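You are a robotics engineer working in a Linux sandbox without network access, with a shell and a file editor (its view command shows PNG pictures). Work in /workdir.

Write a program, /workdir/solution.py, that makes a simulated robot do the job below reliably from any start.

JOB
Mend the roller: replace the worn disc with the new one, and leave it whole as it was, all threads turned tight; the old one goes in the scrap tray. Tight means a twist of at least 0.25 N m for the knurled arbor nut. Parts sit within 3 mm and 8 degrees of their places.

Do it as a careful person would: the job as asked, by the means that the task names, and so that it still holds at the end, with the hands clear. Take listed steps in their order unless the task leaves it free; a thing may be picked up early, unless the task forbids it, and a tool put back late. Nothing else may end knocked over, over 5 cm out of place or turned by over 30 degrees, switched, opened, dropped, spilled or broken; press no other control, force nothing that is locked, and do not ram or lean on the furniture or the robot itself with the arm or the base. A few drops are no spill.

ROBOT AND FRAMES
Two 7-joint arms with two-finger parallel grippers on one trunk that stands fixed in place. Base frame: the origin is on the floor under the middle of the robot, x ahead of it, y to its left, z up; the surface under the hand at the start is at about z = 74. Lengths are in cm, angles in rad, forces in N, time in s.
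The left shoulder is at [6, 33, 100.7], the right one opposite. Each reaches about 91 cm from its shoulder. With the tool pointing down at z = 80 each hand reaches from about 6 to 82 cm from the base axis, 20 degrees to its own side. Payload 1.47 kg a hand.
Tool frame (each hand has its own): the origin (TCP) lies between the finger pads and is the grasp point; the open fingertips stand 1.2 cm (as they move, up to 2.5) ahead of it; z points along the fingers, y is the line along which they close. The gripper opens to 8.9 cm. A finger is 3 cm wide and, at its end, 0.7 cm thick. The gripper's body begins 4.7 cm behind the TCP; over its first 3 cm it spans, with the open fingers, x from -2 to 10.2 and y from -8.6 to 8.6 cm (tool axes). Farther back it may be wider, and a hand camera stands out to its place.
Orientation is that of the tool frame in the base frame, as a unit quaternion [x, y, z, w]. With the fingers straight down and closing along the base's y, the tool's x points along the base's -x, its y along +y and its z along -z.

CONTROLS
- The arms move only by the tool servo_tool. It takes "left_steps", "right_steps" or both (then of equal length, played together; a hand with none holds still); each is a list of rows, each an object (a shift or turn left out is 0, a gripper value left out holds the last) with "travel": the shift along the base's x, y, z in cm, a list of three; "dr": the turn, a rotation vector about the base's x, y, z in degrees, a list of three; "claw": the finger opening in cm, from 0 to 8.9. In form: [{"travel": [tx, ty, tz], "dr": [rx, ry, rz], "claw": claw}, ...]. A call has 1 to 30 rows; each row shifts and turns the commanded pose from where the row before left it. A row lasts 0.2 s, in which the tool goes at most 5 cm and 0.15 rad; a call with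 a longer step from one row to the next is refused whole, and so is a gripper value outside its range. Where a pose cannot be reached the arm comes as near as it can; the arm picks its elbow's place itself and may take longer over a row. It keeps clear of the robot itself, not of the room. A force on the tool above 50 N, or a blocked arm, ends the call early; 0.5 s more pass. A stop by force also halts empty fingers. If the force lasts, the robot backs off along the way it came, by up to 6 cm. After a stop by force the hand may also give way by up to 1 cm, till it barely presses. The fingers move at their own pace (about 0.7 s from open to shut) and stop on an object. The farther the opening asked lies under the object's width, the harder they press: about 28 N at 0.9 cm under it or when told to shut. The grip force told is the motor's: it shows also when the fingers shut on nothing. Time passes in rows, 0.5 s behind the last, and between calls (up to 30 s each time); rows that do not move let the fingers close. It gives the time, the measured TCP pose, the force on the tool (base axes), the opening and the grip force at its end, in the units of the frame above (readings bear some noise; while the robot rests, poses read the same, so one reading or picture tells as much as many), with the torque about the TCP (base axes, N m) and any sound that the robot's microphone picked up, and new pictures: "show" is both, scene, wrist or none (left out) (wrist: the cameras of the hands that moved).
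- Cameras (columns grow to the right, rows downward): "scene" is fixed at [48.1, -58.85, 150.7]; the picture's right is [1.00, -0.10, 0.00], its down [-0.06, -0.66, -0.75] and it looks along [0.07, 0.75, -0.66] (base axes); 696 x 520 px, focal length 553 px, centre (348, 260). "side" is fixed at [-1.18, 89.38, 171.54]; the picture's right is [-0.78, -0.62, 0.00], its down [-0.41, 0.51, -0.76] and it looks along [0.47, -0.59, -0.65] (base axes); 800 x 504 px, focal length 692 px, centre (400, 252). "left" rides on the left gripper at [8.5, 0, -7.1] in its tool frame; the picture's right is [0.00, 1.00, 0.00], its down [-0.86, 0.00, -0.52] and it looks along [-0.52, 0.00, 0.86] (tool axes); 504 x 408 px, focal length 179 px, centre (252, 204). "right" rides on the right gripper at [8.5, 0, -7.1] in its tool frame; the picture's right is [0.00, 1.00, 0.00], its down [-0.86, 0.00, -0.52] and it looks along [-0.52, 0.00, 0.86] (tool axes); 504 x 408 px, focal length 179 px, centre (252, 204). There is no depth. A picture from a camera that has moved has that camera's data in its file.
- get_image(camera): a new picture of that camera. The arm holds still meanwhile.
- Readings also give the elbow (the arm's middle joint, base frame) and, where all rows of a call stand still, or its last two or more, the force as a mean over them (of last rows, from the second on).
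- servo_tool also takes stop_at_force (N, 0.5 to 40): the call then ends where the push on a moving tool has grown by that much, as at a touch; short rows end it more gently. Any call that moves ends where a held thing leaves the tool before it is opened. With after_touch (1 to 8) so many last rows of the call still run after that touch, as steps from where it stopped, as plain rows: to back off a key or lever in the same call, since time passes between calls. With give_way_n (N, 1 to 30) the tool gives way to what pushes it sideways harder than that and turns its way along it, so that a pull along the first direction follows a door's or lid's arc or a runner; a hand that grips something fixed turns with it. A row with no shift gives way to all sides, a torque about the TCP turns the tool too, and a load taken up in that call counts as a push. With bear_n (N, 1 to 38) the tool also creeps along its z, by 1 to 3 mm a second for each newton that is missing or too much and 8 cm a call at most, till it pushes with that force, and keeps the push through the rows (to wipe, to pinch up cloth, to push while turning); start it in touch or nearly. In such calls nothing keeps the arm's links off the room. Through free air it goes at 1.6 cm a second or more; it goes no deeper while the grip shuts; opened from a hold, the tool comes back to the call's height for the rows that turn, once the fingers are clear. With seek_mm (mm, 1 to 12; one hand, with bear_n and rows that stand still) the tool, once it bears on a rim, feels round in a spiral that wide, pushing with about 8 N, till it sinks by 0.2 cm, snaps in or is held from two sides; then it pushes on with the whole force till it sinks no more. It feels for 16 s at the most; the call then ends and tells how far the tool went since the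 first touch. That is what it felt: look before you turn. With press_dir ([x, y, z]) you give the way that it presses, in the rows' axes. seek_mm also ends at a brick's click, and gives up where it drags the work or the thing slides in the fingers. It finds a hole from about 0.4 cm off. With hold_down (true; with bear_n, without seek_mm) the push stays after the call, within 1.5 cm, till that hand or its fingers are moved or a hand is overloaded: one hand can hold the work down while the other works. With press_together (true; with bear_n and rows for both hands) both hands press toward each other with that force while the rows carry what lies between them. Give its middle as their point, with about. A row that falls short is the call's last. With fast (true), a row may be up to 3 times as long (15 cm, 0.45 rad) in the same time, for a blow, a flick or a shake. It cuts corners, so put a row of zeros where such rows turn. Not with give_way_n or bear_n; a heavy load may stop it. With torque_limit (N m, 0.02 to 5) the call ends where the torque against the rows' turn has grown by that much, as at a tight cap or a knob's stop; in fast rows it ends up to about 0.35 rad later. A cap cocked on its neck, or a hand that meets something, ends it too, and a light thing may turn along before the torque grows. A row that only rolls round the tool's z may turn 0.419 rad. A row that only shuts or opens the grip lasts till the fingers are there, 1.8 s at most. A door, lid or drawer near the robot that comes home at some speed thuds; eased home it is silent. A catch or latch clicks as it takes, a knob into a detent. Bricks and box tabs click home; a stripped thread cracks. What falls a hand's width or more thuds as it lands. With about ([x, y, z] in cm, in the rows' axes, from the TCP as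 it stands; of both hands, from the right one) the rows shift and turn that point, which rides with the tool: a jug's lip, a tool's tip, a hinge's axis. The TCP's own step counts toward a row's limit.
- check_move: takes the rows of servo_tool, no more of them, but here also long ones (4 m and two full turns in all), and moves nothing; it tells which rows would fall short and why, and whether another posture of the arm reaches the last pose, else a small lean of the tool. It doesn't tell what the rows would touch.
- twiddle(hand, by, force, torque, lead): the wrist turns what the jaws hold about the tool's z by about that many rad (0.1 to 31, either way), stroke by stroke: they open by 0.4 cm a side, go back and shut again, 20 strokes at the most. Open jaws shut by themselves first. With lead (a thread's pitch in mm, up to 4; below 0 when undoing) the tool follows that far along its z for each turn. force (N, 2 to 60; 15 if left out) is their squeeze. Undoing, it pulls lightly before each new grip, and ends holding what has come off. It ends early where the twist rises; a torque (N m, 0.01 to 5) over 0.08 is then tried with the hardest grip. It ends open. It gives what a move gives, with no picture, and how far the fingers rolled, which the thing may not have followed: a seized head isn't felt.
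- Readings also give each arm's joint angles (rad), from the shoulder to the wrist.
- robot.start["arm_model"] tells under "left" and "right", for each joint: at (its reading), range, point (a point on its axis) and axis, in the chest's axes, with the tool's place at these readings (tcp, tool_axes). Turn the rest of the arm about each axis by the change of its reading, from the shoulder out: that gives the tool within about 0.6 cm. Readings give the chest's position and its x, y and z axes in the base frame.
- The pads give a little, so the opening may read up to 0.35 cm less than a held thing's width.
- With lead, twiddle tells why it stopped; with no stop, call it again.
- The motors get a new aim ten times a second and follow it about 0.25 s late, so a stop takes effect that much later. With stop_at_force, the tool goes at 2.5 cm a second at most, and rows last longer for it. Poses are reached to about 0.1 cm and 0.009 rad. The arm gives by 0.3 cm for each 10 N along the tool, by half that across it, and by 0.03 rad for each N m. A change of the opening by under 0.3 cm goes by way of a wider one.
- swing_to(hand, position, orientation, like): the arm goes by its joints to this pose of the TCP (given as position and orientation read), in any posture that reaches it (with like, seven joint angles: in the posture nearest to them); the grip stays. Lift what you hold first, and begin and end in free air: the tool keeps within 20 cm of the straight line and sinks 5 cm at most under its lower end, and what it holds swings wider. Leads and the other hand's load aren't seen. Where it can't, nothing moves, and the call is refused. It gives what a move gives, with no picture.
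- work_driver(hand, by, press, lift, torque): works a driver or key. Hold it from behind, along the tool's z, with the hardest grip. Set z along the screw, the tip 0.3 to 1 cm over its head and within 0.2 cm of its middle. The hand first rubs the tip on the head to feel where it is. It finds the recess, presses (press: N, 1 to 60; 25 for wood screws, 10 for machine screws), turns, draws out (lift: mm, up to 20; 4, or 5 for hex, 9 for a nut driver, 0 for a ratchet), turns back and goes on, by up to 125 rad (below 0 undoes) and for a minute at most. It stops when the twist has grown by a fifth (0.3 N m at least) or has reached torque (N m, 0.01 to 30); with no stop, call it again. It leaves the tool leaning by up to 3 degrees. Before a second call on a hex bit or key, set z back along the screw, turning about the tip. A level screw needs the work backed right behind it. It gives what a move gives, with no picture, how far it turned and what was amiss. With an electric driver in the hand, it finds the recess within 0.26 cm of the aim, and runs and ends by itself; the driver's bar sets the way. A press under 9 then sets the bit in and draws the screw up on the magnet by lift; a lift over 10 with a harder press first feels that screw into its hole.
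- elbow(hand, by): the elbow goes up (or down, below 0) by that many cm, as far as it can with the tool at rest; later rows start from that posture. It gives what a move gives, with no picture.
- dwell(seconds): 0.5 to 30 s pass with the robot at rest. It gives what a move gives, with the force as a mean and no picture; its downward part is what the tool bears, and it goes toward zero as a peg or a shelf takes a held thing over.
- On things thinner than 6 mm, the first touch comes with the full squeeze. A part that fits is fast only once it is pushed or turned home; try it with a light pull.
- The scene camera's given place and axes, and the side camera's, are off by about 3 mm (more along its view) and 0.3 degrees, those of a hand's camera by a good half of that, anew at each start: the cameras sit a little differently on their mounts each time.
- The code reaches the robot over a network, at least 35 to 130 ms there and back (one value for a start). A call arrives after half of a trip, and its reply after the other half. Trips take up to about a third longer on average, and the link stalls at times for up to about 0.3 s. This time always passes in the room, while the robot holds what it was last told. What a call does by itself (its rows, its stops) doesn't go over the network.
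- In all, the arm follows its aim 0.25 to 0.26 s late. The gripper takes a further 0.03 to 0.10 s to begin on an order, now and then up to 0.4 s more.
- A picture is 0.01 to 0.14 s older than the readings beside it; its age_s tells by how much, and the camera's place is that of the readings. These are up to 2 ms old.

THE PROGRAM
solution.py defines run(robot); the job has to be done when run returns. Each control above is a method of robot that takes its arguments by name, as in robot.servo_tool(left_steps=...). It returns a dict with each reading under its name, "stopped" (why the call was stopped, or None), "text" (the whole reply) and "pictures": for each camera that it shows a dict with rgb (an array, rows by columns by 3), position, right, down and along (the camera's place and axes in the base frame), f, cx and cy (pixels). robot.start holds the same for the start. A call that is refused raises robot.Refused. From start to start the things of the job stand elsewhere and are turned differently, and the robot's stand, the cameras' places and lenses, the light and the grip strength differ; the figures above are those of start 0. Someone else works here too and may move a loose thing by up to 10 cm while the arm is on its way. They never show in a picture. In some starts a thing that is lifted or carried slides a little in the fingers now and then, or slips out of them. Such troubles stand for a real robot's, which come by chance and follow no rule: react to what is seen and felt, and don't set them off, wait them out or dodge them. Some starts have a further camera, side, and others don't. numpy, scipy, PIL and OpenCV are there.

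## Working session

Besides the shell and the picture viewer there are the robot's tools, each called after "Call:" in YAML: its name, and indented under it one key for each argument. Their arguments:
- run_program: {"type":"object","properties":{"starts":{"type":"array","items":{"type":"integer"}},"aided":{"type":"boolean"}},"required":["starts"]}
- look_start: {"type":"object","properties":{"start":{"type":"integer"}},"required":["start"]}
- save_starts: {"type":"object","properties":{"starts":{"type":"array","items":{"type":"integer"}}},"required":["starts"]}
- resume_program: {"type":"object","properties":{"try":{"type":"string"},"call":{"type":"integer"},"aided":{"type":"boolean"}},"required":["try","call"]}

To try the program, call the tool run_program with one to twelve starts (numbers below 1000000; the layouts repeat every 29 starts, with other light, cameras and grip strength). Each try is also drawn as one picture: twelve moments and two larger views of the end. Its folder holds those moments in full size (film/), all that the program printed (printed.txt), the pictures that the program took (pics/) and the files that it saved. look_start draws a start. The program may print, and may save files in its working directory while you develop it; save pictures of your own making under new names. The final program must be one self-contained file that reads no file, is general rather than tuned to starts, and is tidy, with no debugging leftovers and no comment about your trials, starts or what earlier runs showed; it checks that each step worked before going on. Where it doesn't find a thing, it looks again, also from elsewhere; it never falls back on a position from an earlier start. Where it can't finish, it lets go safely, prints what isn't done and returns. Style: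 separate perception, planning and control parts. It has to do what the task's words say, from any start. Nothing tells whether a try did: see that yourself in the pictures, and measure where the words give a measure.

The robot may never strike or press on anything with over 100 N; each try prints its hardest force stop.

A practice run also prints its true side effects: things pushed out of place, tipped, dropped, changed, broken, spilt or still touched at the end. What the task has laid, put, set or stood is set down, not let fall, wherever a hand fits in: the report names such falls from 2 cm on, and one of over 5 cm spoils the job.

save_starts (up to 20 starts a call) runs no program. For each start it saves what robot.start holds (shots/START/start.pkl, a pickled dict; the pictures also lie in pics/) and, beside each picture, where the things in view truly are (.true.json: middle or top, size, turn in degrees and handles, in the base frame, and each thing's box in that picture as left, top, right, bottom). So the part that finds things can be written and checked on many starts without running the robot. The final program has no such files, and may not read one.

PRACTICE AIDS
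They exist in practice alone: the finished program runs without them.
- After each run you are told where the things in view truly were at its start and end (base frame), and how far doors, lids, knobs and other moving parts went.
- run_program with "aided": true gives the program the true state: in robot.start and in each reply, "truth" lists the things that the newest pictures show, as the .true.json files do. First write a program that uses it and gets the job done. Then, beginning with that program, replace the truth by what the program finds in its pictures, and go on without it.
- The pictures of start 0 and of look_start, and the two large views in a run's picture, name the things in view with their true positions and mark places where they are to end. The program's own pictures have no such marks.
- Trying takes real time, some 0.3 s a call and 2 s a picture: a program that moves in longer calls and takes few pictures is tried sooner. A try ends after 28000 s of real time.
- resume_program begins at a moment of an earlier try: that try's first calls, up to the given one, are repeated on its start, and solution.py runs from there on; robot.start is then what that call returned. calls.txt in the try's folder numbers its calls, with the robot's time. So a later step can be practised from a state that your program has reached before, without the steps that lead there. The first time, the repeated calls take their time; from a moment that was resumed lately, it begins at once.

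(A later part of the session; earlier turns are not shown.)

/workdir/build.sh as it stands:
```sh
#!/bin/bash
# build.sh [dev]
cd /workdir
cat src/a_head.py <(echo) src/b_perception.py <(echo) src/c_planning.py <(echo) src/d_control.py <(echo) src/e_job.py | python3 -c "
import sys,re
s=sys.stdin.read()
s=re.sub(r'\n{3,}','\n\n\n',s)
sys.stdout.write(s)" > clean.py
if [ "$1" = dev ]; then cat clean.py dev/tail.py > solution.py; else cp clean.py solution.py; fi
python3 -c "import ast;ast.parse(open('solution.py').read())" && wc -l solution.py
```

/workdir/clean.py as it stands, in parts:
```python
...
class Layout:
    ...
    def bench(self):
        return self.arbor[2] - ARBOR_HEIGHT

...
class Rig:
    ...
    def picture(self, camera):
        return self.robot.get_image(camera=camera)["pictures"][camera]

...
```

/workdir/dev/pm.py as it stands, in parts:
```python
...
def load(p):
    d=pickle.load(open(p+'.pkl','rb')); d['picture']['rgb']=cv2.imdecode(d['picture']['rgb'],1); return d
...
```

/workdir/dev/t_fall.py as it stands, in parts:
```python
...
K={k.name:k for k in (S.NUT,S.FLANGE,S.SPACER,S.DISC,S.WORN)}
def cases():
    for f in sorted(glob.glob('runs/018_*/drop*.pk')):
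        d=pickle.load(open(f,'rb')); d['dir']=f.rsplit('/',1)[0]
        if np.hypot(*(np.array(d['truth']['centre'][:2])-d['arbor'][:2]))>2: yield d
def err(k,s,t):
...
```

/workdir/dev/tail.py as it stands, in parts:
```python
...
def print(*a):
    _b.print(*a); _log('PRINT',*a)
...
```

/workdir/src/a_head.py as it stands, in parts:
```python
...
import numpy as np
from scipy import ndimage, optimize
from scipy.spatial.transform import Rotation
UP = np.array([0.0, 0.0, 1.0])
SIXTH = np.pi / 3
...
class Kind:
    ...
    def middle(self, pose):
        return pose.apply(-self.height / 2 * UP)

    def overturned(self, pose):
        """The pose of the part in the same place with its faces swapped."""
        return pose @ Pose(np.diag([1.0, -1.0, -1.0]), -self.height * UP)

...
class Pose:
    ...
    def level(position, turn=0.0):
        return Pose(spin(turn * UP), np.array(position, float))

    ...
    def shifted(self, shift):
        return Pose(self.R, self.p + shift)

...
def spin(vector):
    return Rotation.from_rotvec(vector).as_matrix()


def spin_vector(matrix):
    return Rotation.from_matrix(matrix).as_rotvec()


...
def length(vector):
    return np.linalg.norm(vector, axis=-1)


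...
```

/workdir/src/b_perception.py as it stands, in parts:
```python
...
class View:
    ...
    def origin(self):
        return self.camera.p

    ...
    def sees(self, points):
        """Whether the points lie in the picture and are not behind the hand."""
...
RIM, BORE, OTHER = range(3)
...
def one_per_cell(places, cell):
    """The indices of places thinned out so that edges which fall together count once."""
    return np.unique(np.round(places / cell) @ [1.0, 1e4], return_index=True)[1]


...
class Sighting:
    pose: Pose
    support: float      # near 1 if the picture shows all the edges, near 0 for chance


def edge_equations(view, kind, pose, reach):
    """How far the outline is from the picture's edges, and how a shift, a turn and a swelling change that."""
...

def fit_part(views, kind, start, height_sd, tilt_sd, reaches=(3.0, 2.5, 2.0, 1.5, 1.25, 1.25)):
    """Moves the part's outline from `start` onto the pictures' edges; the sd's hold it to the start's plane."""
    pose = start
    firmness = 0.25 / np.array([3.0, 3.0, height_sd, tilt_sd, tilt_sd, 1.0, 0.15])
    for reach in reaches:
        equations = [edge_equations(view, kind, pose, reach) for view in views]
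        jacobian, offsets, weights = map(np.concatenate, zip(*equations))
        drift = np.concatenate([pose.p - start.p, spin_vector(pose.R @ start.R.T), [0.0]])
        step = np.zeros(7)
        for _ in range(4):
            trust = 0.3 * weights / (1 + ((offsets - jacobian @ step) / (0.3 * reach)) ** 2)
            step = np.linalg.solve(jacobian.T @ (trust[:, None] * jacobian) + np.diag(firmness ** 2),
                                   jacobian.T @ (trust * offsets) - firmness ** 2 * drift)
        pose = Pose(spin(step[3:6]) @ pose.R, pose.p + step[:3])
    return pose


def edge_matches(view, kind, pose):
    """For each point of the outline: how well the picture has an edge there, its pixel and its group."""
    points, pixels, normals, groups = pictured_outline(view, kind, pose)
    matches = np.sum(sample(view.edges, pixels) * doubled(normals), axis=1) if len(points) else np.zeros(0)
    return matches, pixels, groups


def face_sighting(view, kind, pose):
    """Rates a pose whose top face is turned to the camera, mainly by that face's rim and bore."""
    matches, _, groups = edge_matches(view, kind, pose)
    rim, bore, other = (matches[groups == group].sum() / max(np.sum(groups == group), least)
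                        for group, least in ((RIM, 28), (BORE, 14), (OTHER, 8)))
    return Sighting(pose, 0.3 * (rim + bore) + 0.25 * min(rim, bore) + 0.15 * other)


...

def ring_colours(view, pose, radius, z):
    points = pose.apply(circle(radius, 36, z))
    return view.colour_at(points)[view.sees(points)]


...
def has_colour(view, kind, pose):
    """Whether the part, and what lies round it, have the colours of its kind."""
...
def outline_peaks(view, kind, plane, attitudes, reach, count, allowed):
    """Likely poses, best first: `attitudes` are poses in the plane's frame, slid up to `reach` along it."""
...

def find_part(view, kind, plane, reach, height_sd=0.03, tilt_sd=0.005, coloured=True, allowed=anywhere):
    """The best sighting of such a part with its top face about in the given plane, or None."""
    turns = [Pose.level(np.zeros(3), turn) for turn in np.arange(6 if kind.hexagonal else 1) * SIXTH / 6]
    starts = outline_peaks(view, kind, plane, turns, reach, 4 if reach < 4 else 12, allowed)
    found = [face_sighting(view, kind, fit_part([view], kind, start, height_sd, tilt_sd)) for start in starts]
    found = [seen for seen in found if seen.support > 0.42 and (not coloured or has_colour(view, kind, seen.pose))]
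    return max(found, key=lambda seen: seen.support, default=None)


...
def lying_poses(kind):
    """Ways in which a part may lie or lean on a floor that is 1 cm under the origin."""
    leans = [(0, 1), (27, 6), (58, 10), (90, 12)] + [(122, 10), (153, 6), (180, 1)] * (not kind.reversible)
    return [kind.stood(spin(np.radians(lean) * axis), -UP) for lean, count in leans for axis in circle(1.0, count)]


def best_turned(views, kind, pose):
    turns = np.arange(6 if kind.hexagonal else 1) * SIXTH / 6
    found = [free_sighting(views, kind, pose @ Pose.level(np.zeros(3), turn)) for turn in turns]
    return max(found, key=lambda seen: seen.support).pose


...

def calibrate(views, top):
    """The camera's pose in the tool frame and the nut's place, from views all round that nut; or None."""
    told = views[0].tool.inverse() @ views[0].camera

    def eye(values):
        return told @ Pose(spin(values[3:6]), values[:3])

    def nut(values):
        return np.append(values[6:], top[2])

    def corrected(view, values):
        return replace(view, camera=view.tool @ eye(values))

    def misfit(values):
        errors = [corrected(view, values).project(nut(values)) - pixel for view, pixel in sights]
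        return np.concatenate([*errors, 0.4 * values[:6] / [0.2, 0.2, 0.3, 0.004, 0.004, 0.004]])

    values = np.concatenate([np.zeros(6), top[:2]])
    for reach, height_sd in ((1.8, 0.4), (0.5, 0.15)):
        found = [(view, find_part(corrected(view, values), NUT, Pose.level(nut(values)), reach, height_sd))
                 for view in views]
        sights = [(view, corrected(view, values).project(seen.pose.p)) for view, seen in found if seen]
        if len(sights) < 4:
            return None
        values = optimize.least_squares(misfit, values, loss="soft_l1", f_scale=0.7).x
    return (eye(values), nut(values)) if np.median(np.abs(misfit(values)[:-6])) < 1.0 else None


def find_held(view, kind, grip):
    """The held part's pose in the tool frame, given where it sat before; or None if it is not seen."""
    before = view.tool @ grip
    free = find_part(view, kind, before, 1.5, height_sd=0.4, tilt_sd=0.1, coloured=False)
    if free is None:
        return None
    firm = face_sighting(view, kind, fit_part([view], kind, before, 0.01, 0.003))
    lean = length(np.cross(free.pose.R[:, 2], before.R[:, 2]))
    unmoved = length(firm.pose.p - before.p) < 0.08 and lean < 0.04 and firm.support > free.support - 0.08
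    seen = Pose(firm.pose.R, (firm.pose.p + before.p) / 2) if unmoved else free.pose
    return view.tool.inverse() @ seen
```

View /workdir/pics/show.png

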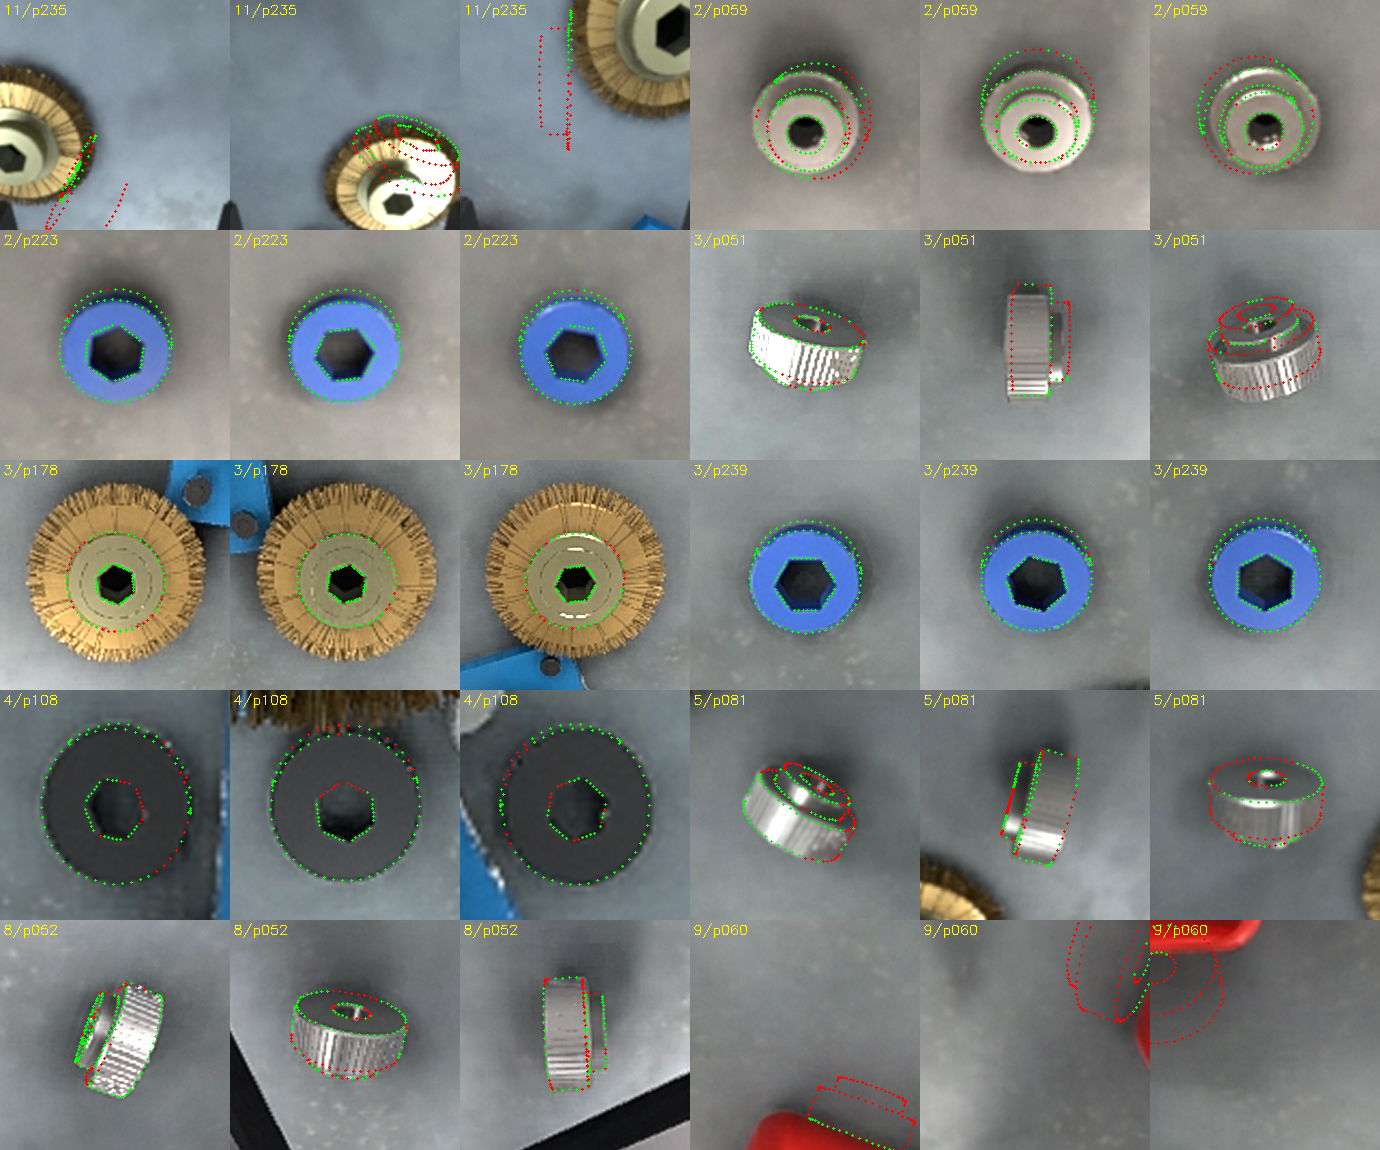

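```bash
cd /workdir; python3 - <<'E'
s=open('src/b_perception.py').read()
a=s.index('def fit_part'); b=s.index('def edge_matches')
s=s[:a]+'''def fit_part(views, kind, start, height_sd, tilt_sd, reaches=(3.0, 2.5, 2.0, 1.5, 1.25, 1.25)):
    """Moves the part's outline from `start` onto the pictures' edges; the sd's hold it to the start's plane.

    Gives a pose for each view: they differ by as much as a camera's place may be off.
    """
    pose, shifts = start, np.zeros((len(views), 3))
    slack = 0.15 if len(views) > 1 else 0.001
    firmness = 0.25 / np.array([3.0, 3.0, height_sd, tilt_sd, tilt_sd, 1.0, 0.15] + [slack] * shifts.size)
    for reach in reaches:
        blocks, offsets, weights = zip(*(edge_equations(view, kind, pose.shifted(shift), reach)
                                         for view, shift in zip(views, shifts)))
        jacobian = np.hstack([np.vstack(blocks), linalg.block_diag(*(block[:, :3] for block in blocks))])
        offsets, weights = np.concatenate(offsets), np.concatenate(weights)
        drift = np.concatenate([pose.p - start.p, spin_vector(pose.R @ start.R.T), [0.0], shifts.ravel()])
        step = np.zeros(len(drift))
        for _ in range(4):
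            trust = 0.3 * weights / (1 + ((offsets - jacobian @ step) / (0.3 * reach)) ** 2)
            step = np.linalg.solve(jacobian.T @ (trust[:, None] * jacobian) + np.diag(firmness ** 2),
                                   jacobian.T @ (trust * offsets) - firmness ** 2 * drift)
        pose, shifts = Pose(spin(step[3:6]) @ pose.R, pose.p + step[:3]), shifts + step[7:].reshape(-1, 3)
    return [pose.shifted(shift) for shift in shifts]


'''+s[b:]
a=s.index('def face_sighting'); b=s.index('def ring_colours')
s=s[:a]+'''def fit_face(view, kind, start, height_sd, tilt_sd):
    """Fits a part whose top face is turned to the camera, and rates it mainly by that face's rim and bore."""
    pose, = fit_part([view], kind, start, height_sd, tilt_sd)
    matches, _, groups = edge_matches(view, kind, pose)
    rim, bore, other = (matches[groups == group].sum() / max(np.sum(groups == group), least)
                        for group, least in ((RIM, 28), (BORE, 14), (OTHER, 8)))
    return Sighting(pose, 0.3 * (rim + bore) + 0.25 * min(rim, bore) + 0.15 * other)


def evidence(matches):
    """Grows with each edge that is where it should be, and shrinks with each that is missing."""
    return (np.maximum(matches, -0.1).sum(axis=0) - 0.3 * len(matches)) / np.sqrt(len(matches) + 20.0)


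def outline_evidence(view, kind, pose):
    matches, pixels, _ = edge_matches(view, kind, pose)
    return evidence(matches[one_per_cell(pixels, max(1.5, 0.25 * view.picture["f"] / length(pose.p - view.origin)))])


'''+s[b:]
s=s.replace("face_sighting(view, kind, fit_part([view], kind, start, height_sd, tilt_sd))","fit_face(view, kind, start, height_sd, tilt_sd)")
s=s.replace("face_sighting(view, kind, fit_part([view], kind, before, 0.01, 0.003))","fit_face(view, kind, before, 0.01, 0.003)")
s=s.replace("    support: float      # near 1 if the picture shows all the edges, near 0 for chance","    support: float      # how well the pictures' edges bear the pose out")
a=s.index('def best_turned'); b=s.index('def calibrate')
s=s[:a]+'''def fit_fallen(views, first, kind, start):
    """Fits a part of any attitude to the view in which it was spotted, and then to all the views."""
    height_sd = 1.5 if len(views) > 1 else 0.15
    pose, = fit_part([first], replace(kind, hexagonal=False), start, height_sd, 0.3, (3.0, 2.5, 2.0))
    pose = max((pose @ turn for turn in bore_turns(kind)), key=lambda pose: outline_evidence(first, kind, pose))
    poses = fit_part(views, kind, pose, height_sd, 0.3, (5.0, 3.5, 2.5, 2.0, 1.5, 1.25))
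    coloured = np.mean([has_colour(view, kind, pose) for view, pose in zip(views, poses)]) > 0.5
    support = np.mean([outline_evidence(view, kind, pose) for view, pose in zip(views, poses)])
    return Sighting(Pose(poses[0].R, np.mean([pose.p for pose in poses], axis=0)), support if coloured else -9.0)


def find_fallen(views, kind, spot, reach, allowed=anywhere):
    """Sightings, best first, of such a part in any attitude up to `reach` from this spot on the bench."""
    plain, plane = replace(kind, hexagonal=False), Pose.level(spot + UP)
    found = []
    for view in views:
        starts = outline_peaks(view, plain, plane, lying_poses(kind), reach, 4 if reach < 4 else 14, allowed)
        starts += [kind.overturned(start) for start in starts if not kind.reversible]
        found += [fit_fallen(views, view, kind, start) for start in starts]
    return sorted(found, key=lambda seen: -seen.support)


'''+s[b:]
s=s.replace('''def find_part(view''','''def bore_turns(kind):
    return [Pose.level(np.zeros(3), turn) for turn in np.arange(6 if kind.hexagonal else 1) * SIXTH / 6]


def find_part(view''')
s=s.replace('''    turns = [Pose.level(np.zeros(3), turn) for turn in np.arange(6 if kind.hexagonal else 1) * SIXTH / 6]
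    starts = outline_peaks(view, kind, plane, turns,''','''    starts = outline_peaks(view, kind, plane, bore_turns(kind),''')
open('src/b_perception.py','w').write(s)
s=open('src/a_head.py').read()
s=s.replace("import ndimage, optimize","import linalg, ndimage, optimize")
open('src/a_head.py','w').write(s)
s=open('dev/t_fall.py').read()
s=s.replace(">2: yield d",">2 and '%s/p%03d'%(d['dir'].split('start')[1],d['shots'][2]) not in ('11/p235','15/p255','4/p247','9/p060'): yield d")
open('dev/t_fall.py','w').write(s)
E
./build.sh; export OMP_NUM_THREADS=1 OPENBLAS_NUM_THREADS=1; time python3 dev/t_fall.py
```

```text
1505 solution.py
True 018_start11/p062 nut tilt 180 e [-0.07  0.02 -0.14] dt -0.7 sup 3.78 wrong 3.58  2.9s
False 018_start11/p345 disc tilt 0 e [-0.04 -0.01 -0.43] dt 0.3 sup 3.86 wrong 1.21  3.8s
False 018_start11/p373 disc tilt 0 e [-0.1   0.01 -0.46] dt 0.1 sup 3.94 wrong 2.43  4.0s
True 018_start15/p079 nut tilt 180 e [ 0.02  0.11 -0.09] dt -3.6 sup 3.50 wrong 3.07  4.7s
True 018_start15/p107 nut tilt 180 e [ 0.02  0.08 -0.18] dt -1.6 sup 3.66 wrong 3.24  3.5s
False 018_start2/p159 disc tilt 0 e [-0.04 -0.03 -0.43] dt 0.7 sup 3.85 wrong 1.40  4.0s
False 018_start2/p365 disc tilt 0 e [-0.06  0.03 -0.44] dt 0.6 sup 3.82 wrong 1.66  4.2s
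False 018_start2/p393 disc tilt 0 e [-0.1   0.03 -0.41] dt 0.6 sup 4.02 wrong 2.96  4.4s
False 018_start2/p421 disc tilt 0 e [-0.09 -0.   -0.41] dt 0.7 sup 3.76 wrong 1.66  4.5s
False 018_start3/p051 nut tilt 90 e [-0.18 -0.01 -0.25] dt -4.2 sup 0.77 wrong -0.27  3.1s
False 018_start3/p178 disc tilt 180 e [-0.04 -0.06 -0.35] dt -1.0 sup 3.32 wrong 2.41  3.7s
False 018_start4/p108 flange tilt 180 e [0.03 0.03 0.52] dt 5.1 sup 2.81 wrong 2.81  2.0s
True 018_start5/p081 nut tilt 90 e [-0.09 -0.03 -0.22] dt -2.1 sup 0.54 wrong 0.32  4.0s
True 018_start8/p052 nut tilt 90 e [ 0.05 -0.05  0.13] dt 0.2 sup 1.57 wrong 0.23  5.1s
nut 16 17 sup [0.54 2.31 3.69 4.82] wrong [2.09 3.55 3.64]
flange 21 22 sup [3.52 3.61 3.98 4.67] wrong [0.35 1.16 1.58]
spacer 20 20 sup [2.19 3.71 4.92 5.44] wrong [0.2 2.  3.6]
disc 23 30 sup [3.32 3.59 3.88 5.29] wrong [1.4  2.07 2.15]
worn disc 16 16 sup [4.35 4.44 4.83 5.31] wrong [1.89 2.23 2.65]
real	2m53.451s
user	5m23.364s
sys	0m2.446s
```

```bash
cd /workdir; sed -i 's|return (np.maximum(matches, -0.1).sum(axis=0) - 0.3 \* len(matches)) / np.sqrt(len(matches) + 20.0)|return (np.maximum(matches, -0.1) - 0.27).sum(axis=0) / 12.0|' src/b_perception.py; ./build.sh; cat > dev/t_far.py <<'E'
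import sys; sys.path[:0]=['.','dev']
from t_fall import *
def far(d):
    S.cv2.setNumThreads(1)
    k=K[d['kind']]; t=d['truth']; v=view(S,load('%s/p%03d'%(d['dir'],d['shots'][0]))); c=np.array(t['centre'])
    name='%s/p%03d %s tilt %d ra %.0f dist %.0f'%(d['dir'][5:],d['shots'][0],k.name,t['tilt'],S.length(c[:2]-d['arbor'][:2]),S.length(c-v.origin))
    oth=np.array([p[:2] for n,p in d['others'] if S.length(p[:2]-d['arbor'][:2])>1]+[d['arbor'][:2]])
    allowed=lambda P:(S.length(P[...,None,:2]-oth).min(-1)>2.0)
    t0=time.time(); f=S.find_fallen([v],k,np.array([*v.origin[:2],74.0]),35.0,allowed)
    good=[s for s in f if S.length(k.middle(s.pose)[:2]-c[:2])<2.0 and s.support>-5]; bad=[s for s in f if S.length(k.middle(s.pose)[:2]-c[:2])>=2.0]
    g=good[0].support if good else -9; b=bad[0].support if bad else -9
    return k.name,g,b,bool(v.sees(c[None])[0]),name+' good %.2f bad %.2f at %s  %.0fs'%(g,b,bad and (k.middle(bad[0].pose)-d['arbor']*[1,1,0]).round(0).tolist(),time.time()-t0)
if __name__=='__main__':
    with Pool(2) as p: r=p.map(far,list(cases()))
    for k,g,b,seen,txt in r:
        if g<1.5 or b>g-0.5: print('' if seen else 'UNSEEN',txt)
    for k in K:
        s=np.array([x[1:3] for x in r if x[0]==k and x[1]>-5]); print(k,len(s),'good',np.percentile(s[:,0],[0,10,50,100]).round(2),'bad',np.percentile(s[:,1],[50,90,100]).round(2))
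E
export OMP_NUM_THREADS=1 OPENBLAS_NUM_THREADS=1; time python3 dev/t_fall.py | grep -v "tilt 0 e .*dt 0"; time python3 dev/t_far.py
```

```text
1505 solution.py
True 018_start0/p278 spacer tilt 90 e [0.   0.03 0.23] dt -2.0 sup 1.72 wrong 0.71  2.1s
True 018_start10/p322 spacer tilt 90 e [-0.01 -0.04 -0.17] dt -0.5 sup 1.90 wrong 0.24  2.2s
False 018_start2/p059 nut tilt 180 e [-0.11 -0.   -0.32] dt -2.6 sup 4.89 wrong 3.16  4.8s
False 018_start3/p051 nut tilt 90 e [-0.18 -0.01 -0.25] dt -4.2 sup 0.85 wrong 0.25  4.2s
False 018_start3/p178 disc tilt 180 e [-0.04 -0.06 -0.35] dt -1.0 sup 2.89 wrong 2.14  3.8s
False 018_start4/p108 flange tilt 180 e [0.03 0.03 0.52] dt 5.1 sup 2.72 wrong 2.72  1.7s
True 018_start5/p081 nut tilt 90 e [-0.09 -0.03 -0.22] dt -2.1 sup 0.69 wrong 0.47  4.0s
True 018_start8/p052 nut tilt 90 e [ 0.05 -0.05  0.13] dt 0.2 sup 1.49 wrong 0.36  4.2s
nut 15 17 sup [0.69 2.   3.42 5.44] wrong [1.81 3.35 3.53]
flange 21 22 sup [3.31 3.39 3.73 4.34] wrong [0.47 1.26 1.6 ]
spacer 20 20 sup [1.72 3.39 4.5  4.96] wrong [0.27 1.93 3.34]
disc 23 30 sup [2.88 3.96 4.26 5.72] wrong [1.18 2.4  3.76]
worn disc 16 16 sup [3.91 4.33 5.25 5.58] wrong [1.67 1.97 2.37]
Still running in the background as job /tmp/bash_jobs.1000/3f328c9840df (pid 3339).
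real	3m7.689s
user	5m46.348s
sys	0m3.805s
```

```bash
cd /workdir; tail -n +15 /tmp/bash_jobs.1000/3f328c9840df/stdout | cut -c1-150; cat /tmp/bash_jobs.1000/3f328c9840df/stderr | tail -4; grep -h "claw 0.0" runs/017_start{2,5,14}/log.txt | tail -n 30 | grep -v "gap3\.\|gap4" | cut -c1-150
```

```text
 018_start0/p270 spacer tilt 90 ra 7 dist 32 good 1.45 bad 1.21 at [-5.0, -2.0, 76.0]  6s
 018_start10/p054 nut tilt 0 ra 19 dist 32 good 2.88 bad 3.20 at [18.0, 10.0, 75.0]  9s
 018_start10/p082 nut tilt 0 ra 17 dist 32 good 3.01 bad 3.09 at [17.0, 10.0, 75.0]  8s
 018_start10/p313 spacer tilt 90 ra 10 dist 30 good -9.00 bad -9.00 at [3.0, -19.0, 76.0]  4s
 018_start10/p376 worn disc tilt 180 ra 11 dist 31 good -9.00 bad 3.01 at [4.0, -20.0, 79.0]  10s
 018_start11/p308 worn disc tilt 7 ra 12 dist 32 good -9.00 bad 1.27 at [8.0, -11.0, 79.0]  9s
 018_start15/p349 worn disc tilt 15 ra 17 dist 31 good -9.00 bad -9.00 at [-2.0, 21.0, 75.0]  9s
 018_start2/p076 nut tilt 0 ra 21 dist 37 good 4.86 bad 5.05 at [24.0, 2.0, 75.0]  9s
 018_start3/p042 nut tilt 90 ra 26 dist 30 good -9.00 bad 1.96 at [-40.0, -2.0, 76.0]  14s
 018_start3/p169 disc tilt 180 ra 13 dist 34 good -9.00 bad -9.00 at [11.0, -8.0, 79.0]  10s
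 018_start3/p349 disc tilt 180 ra 27 dist 33 good -9.00 bad 0.76 at [-4.0, 0.0, 79.0]  12s
 018_start5/p072 nut tilt 90 ra 15 dist 32 good -9.00 bad 2.46 at [3.0, -1.0, 76.0]  9s
 018_start5/p142 disc tilt 0 ra 34 dist 48 good -9.00 bad -9.00 at [-2.0, -15.0, 79.0]  9s
 018_start5/p169 disc tilt 180 ra 18 dist 34 good -9.00 bad -9.00 at [8.0, -23.0, 79.0]  8s
UNSEEN 018_start8/p043 nut tilt 90 ra 50 dist 39 good -9.00 bad 3.51 at [14.0, 24.0, 74.0]  13s
 018_start8/p101 flange tilt 180 ra 12 dist 32 good 3.49 bad 3.82 at [27.0, 20.0, 76.0]  7s
 018_start8/p128 flange tilt 0 ra 17 dist 32 good 3.05 bad 4.20 at [26.0, 23.0, 76.0]  7s
 018_start9/p206 disc tilt 0 ra 19 dist 32 good -9.00 bad 5.77 at [-19.0, 6.0, 75.0]  11s
nut 14 good [2.88 3.19 4.15 7.04] bad [2.32 3.34 5.05]
flange 22 good [2.83 3.06 3.5  4.81] bad [1.63 3.4  4.2 ]
spacer 19 good [1.45 3.55 4.23 5.18] bad [0.89 1.3  1.98]
disc 25 good [3.33 3.54 4.35 5.13] bad [-9.    0.82  1.76]
worn disc 13 good [3.97 5.31 5.95 6.46] bad [0.77 2.57 4.05]

real	7m31.806s
user	13m50.286s
sys	0m5.254s
#98 t181 l 1r [0.0, 0.0, 0.0] claw 0.0 g- -> p[39.89, 7.22, 82.83] h-50.8 lean[31.7, 25.4] F[-0.7, -0.2, 0.0] gap0.98 q7 0.8  
#54 t96 l 1r [0.0, 0.0, 0.0] claw 0.0 g- -> p[39.05, 4.47, 82.84] h-54.6 lean[32.8, 23.8] F[0.1, -1.2, -0.3] gap0.99 q7 0.8  
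#96 t168 r 1r [0.0, 0.0, 0.0] claw 0.0 g- -> p[34.24, -17.87, 82.94] h40.8 lean[26.6, -30.8] F[0.4, -0.2, 0.4] gap0.99 q7 0.4  
```

```bash
cd /workdir && wc -l src/* && cat build.sh && cat src/a_head.py
```

```text
  175 src/a_head.py
  509 src/b_perception.py
  183 src/c_planning.py
  172 src/d_control.py
  463 src/e_job.py
 1502 total
#!/bin/bash
# build.sh [dev]
cd /workdir
cat src/a_head.py <(echo) src/b_perception.py <(echo) src/c_planning.py <(echo) src/d_control.py <(echo) src/e_job.py | python3 -c "
import sys,re
s=sys.stdin.read()
s=re.sub(r'\n{3,}','\n\n\n',s)
sys.stdout.write(s)" > clean.py
if [ "$1" = dev ]; then cat clean.py dev/tail.py > solution.py; else cp clean.py solution.py; fi
python3 -c "import ast;ast.parse(open('solution.py').read())" && wc -l solution.py
"""Mend the brush roller.

The nut, the flange and the discs and spacers above the worn disc come off the arbor and
wait on the bench, the worn disc goes into the scrap tray, the new one takes its place, and
the rest goes back in reverse order before the nut is turned tight.

Lengths are in cm, angles in rad, forces in N. The file has four parts: perception
(pictures to poses), planning (poses to hand poses), control (the arms) and the job.
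"""
from dataclasses import dataclass, field, replace
from functools import cache, cached_property
from itertools import product

import cv2
import numpy as np
from scipy import linalg, ndimage, optimize
from scipy.spatial.transform import Rotation

UP = np.array([0.0, 0.0, 1.0])
SIXTH = np.pi / 3


@dataclass(frozen=True)
class Kind:
    """A ring-shaped part. Its frame lies in the middle of its top face, x toward a corner of the bore."""
    name: str
    steps: tuple        # (radius, height) of its cylinders from the top down; the fingers grip the first
    grip_depth: float   # how far the fingertips go under the top face
    bore: float = 1.03  # the bore's mean radius
    hexagonal: bool = True

    @property
    def radius(self):
        return self.steps[0][0]

    @property
    def extent(self):
        return max(radius for radius, _ in self.steps)

    @property
    def height(self):
        return sum(height for _, height in self.steps)

    @property
    def has_brush(self):
        return self.extent > self.radius

    @property
    def reversible(self):
        return len(self.steps) == 1

    @property
    def opening(self):
        """The gap at which the fingers stand clear of the part."""
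        return 2 * self.radius + 1.4

    @cached_property
    def cylinders(self):
        """The radius, the top and the bottom of each step."""
        levels = -np.cumsum([0.0] + [height for _, height in self.steps])
        return [(radius, top, bottom) for (radius, _), top, bottom in zip(self.steps, levels, levels[1:])]

    @cached_property
    def corners(self):
        """Points on all its rims."""
        return np.vstack([circle(radius, 24, z) for radius, *levels in self.cylinders for z in levels])

    def middle(self, pose):
        return pose.apply(-self.height / 2 * UP)

    def overturned(self, pose):
        """The pose of the part in the same place with its faces swapped."""
        return pose @ Pose(np.diag([1.0, -1.0, -1.0]), -self.height * UP)

    def stood(self, attitude, spot):
        """The pose in which the part, so turned, rests on a level floor with its middle over that spot."""
        pose = Pose(attitude, np.zeros(3))
        return pose.shifted(spot - np.append(self.middle(pose)[:2], pose.apply(self.corners)[:, 2].min()))


NUT = Kind("nut", ((2.0, 1.35), (1.4, 0.65)), 1.6, bore=0.67, hexagonal=False)
FLANGE = Kind("flange", ((2.7, 1.0),), 0.8)
SPACER = Kind("spacer", ((2.0, 1.0),), 0.8)
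DISC = Kind("disc", ((2.0, 1.0), (5.0, 1.2)), 0.8)
WORN = replace(DISC, name="worn disc")

BENCH_Z = 74.0          # roughly; it is measured before anything is gripped
ARBOR_HEIGHT = 19.0     # the stud's end, flush with the tight nut, over the bench
STUD_LENGTH = 2.1       # from the stud's end down to the hexagon
PITCH = 0.175
THREAD_START = 1.0      # a loose nut rests this far above its tight place
BORE_APOTHEM = 0.975
CHAMFER = 0.07
CLAMP_RADIUS = 2.6      # of the plates that hold a disc's bristles
PLATE_RADIUS, PLATE_HEIGHT = 8.5, 1.5
TRAY_SIDE, TRAY_HEIGHT, TRAY_FLOOR = 16.0, 3.5, 0.4


class Failure(Exception):
    """The job cannot go on."""


class Mishap(Exception):
    """A step went wrong in a way that another look and another try can mend."""


@dataclass(frozen=True)
class Pose:
    R: np.ndarray
    p: np.ndarray

    @staticmethod
    def level(position, turn=0.0):
        return Pose(spin(turn * UP), np.array(position, float))

    def __matmul__(self, other):
        return Pose(self.R @ other.R, self.R @ other.p + self.p)

    def inverse(self):
        return Pose(self.R.T, -self.R.T @ self.p)

    def apply(self, points):
        return points @ self.R.T + self.p

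    def shifted(self, shift):
        return Pose(self.R, self.p + shift)

    def at_height(self, z):
        return self.shifted((z - self.p[2]) * UP)

    @property
    def turn(self):
        """The direction of the x axis, seen from above."""
        return np.arctan2(self.R[1, 0], self.R[0, 0])

    @property
    def tilt(self):
        """The angle between the z axis and straight up."""
        return np.arccos(np.clip(self.R[2, 2], -1.0, 1.0))


def spin(vector):
    return Rotation.from_rotvec(vector).as_matrix()


def spin_vector(matrix):
    return Rotation.from_matrix(matrix).as_rotvec()


def wrap(angle, period=2 * np.pi):
    return (angle + period / 2) % period - period / 2


def length(vector):
    return np.linalg.norm(vector, axis=-1)


def unit(vector):
    return vector / np.maximum(length(vector), 1e-9)[..., None]


def toward(heading):
    return np.array([np.cos(heading), np.sin(heading), 0.0])


def circle(radius, count, z=0.0):
    angles = np.arange(count) * 2 * np.pi / count
    return np.column_stack([radius * np.cos(angles), radius * np.sin(angles), np.full(count, z)])


def finger_reach(gap):
    """How far the fingertips stand ahead of the TCP at this opening."""
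    return np.interp(gap, [0, 2, 3, 4, 5, 6, 7, 8.9], [2.45, 2.55, 2.52, 2.45, 2.33, 2.15, 1.9, 1.25])
```

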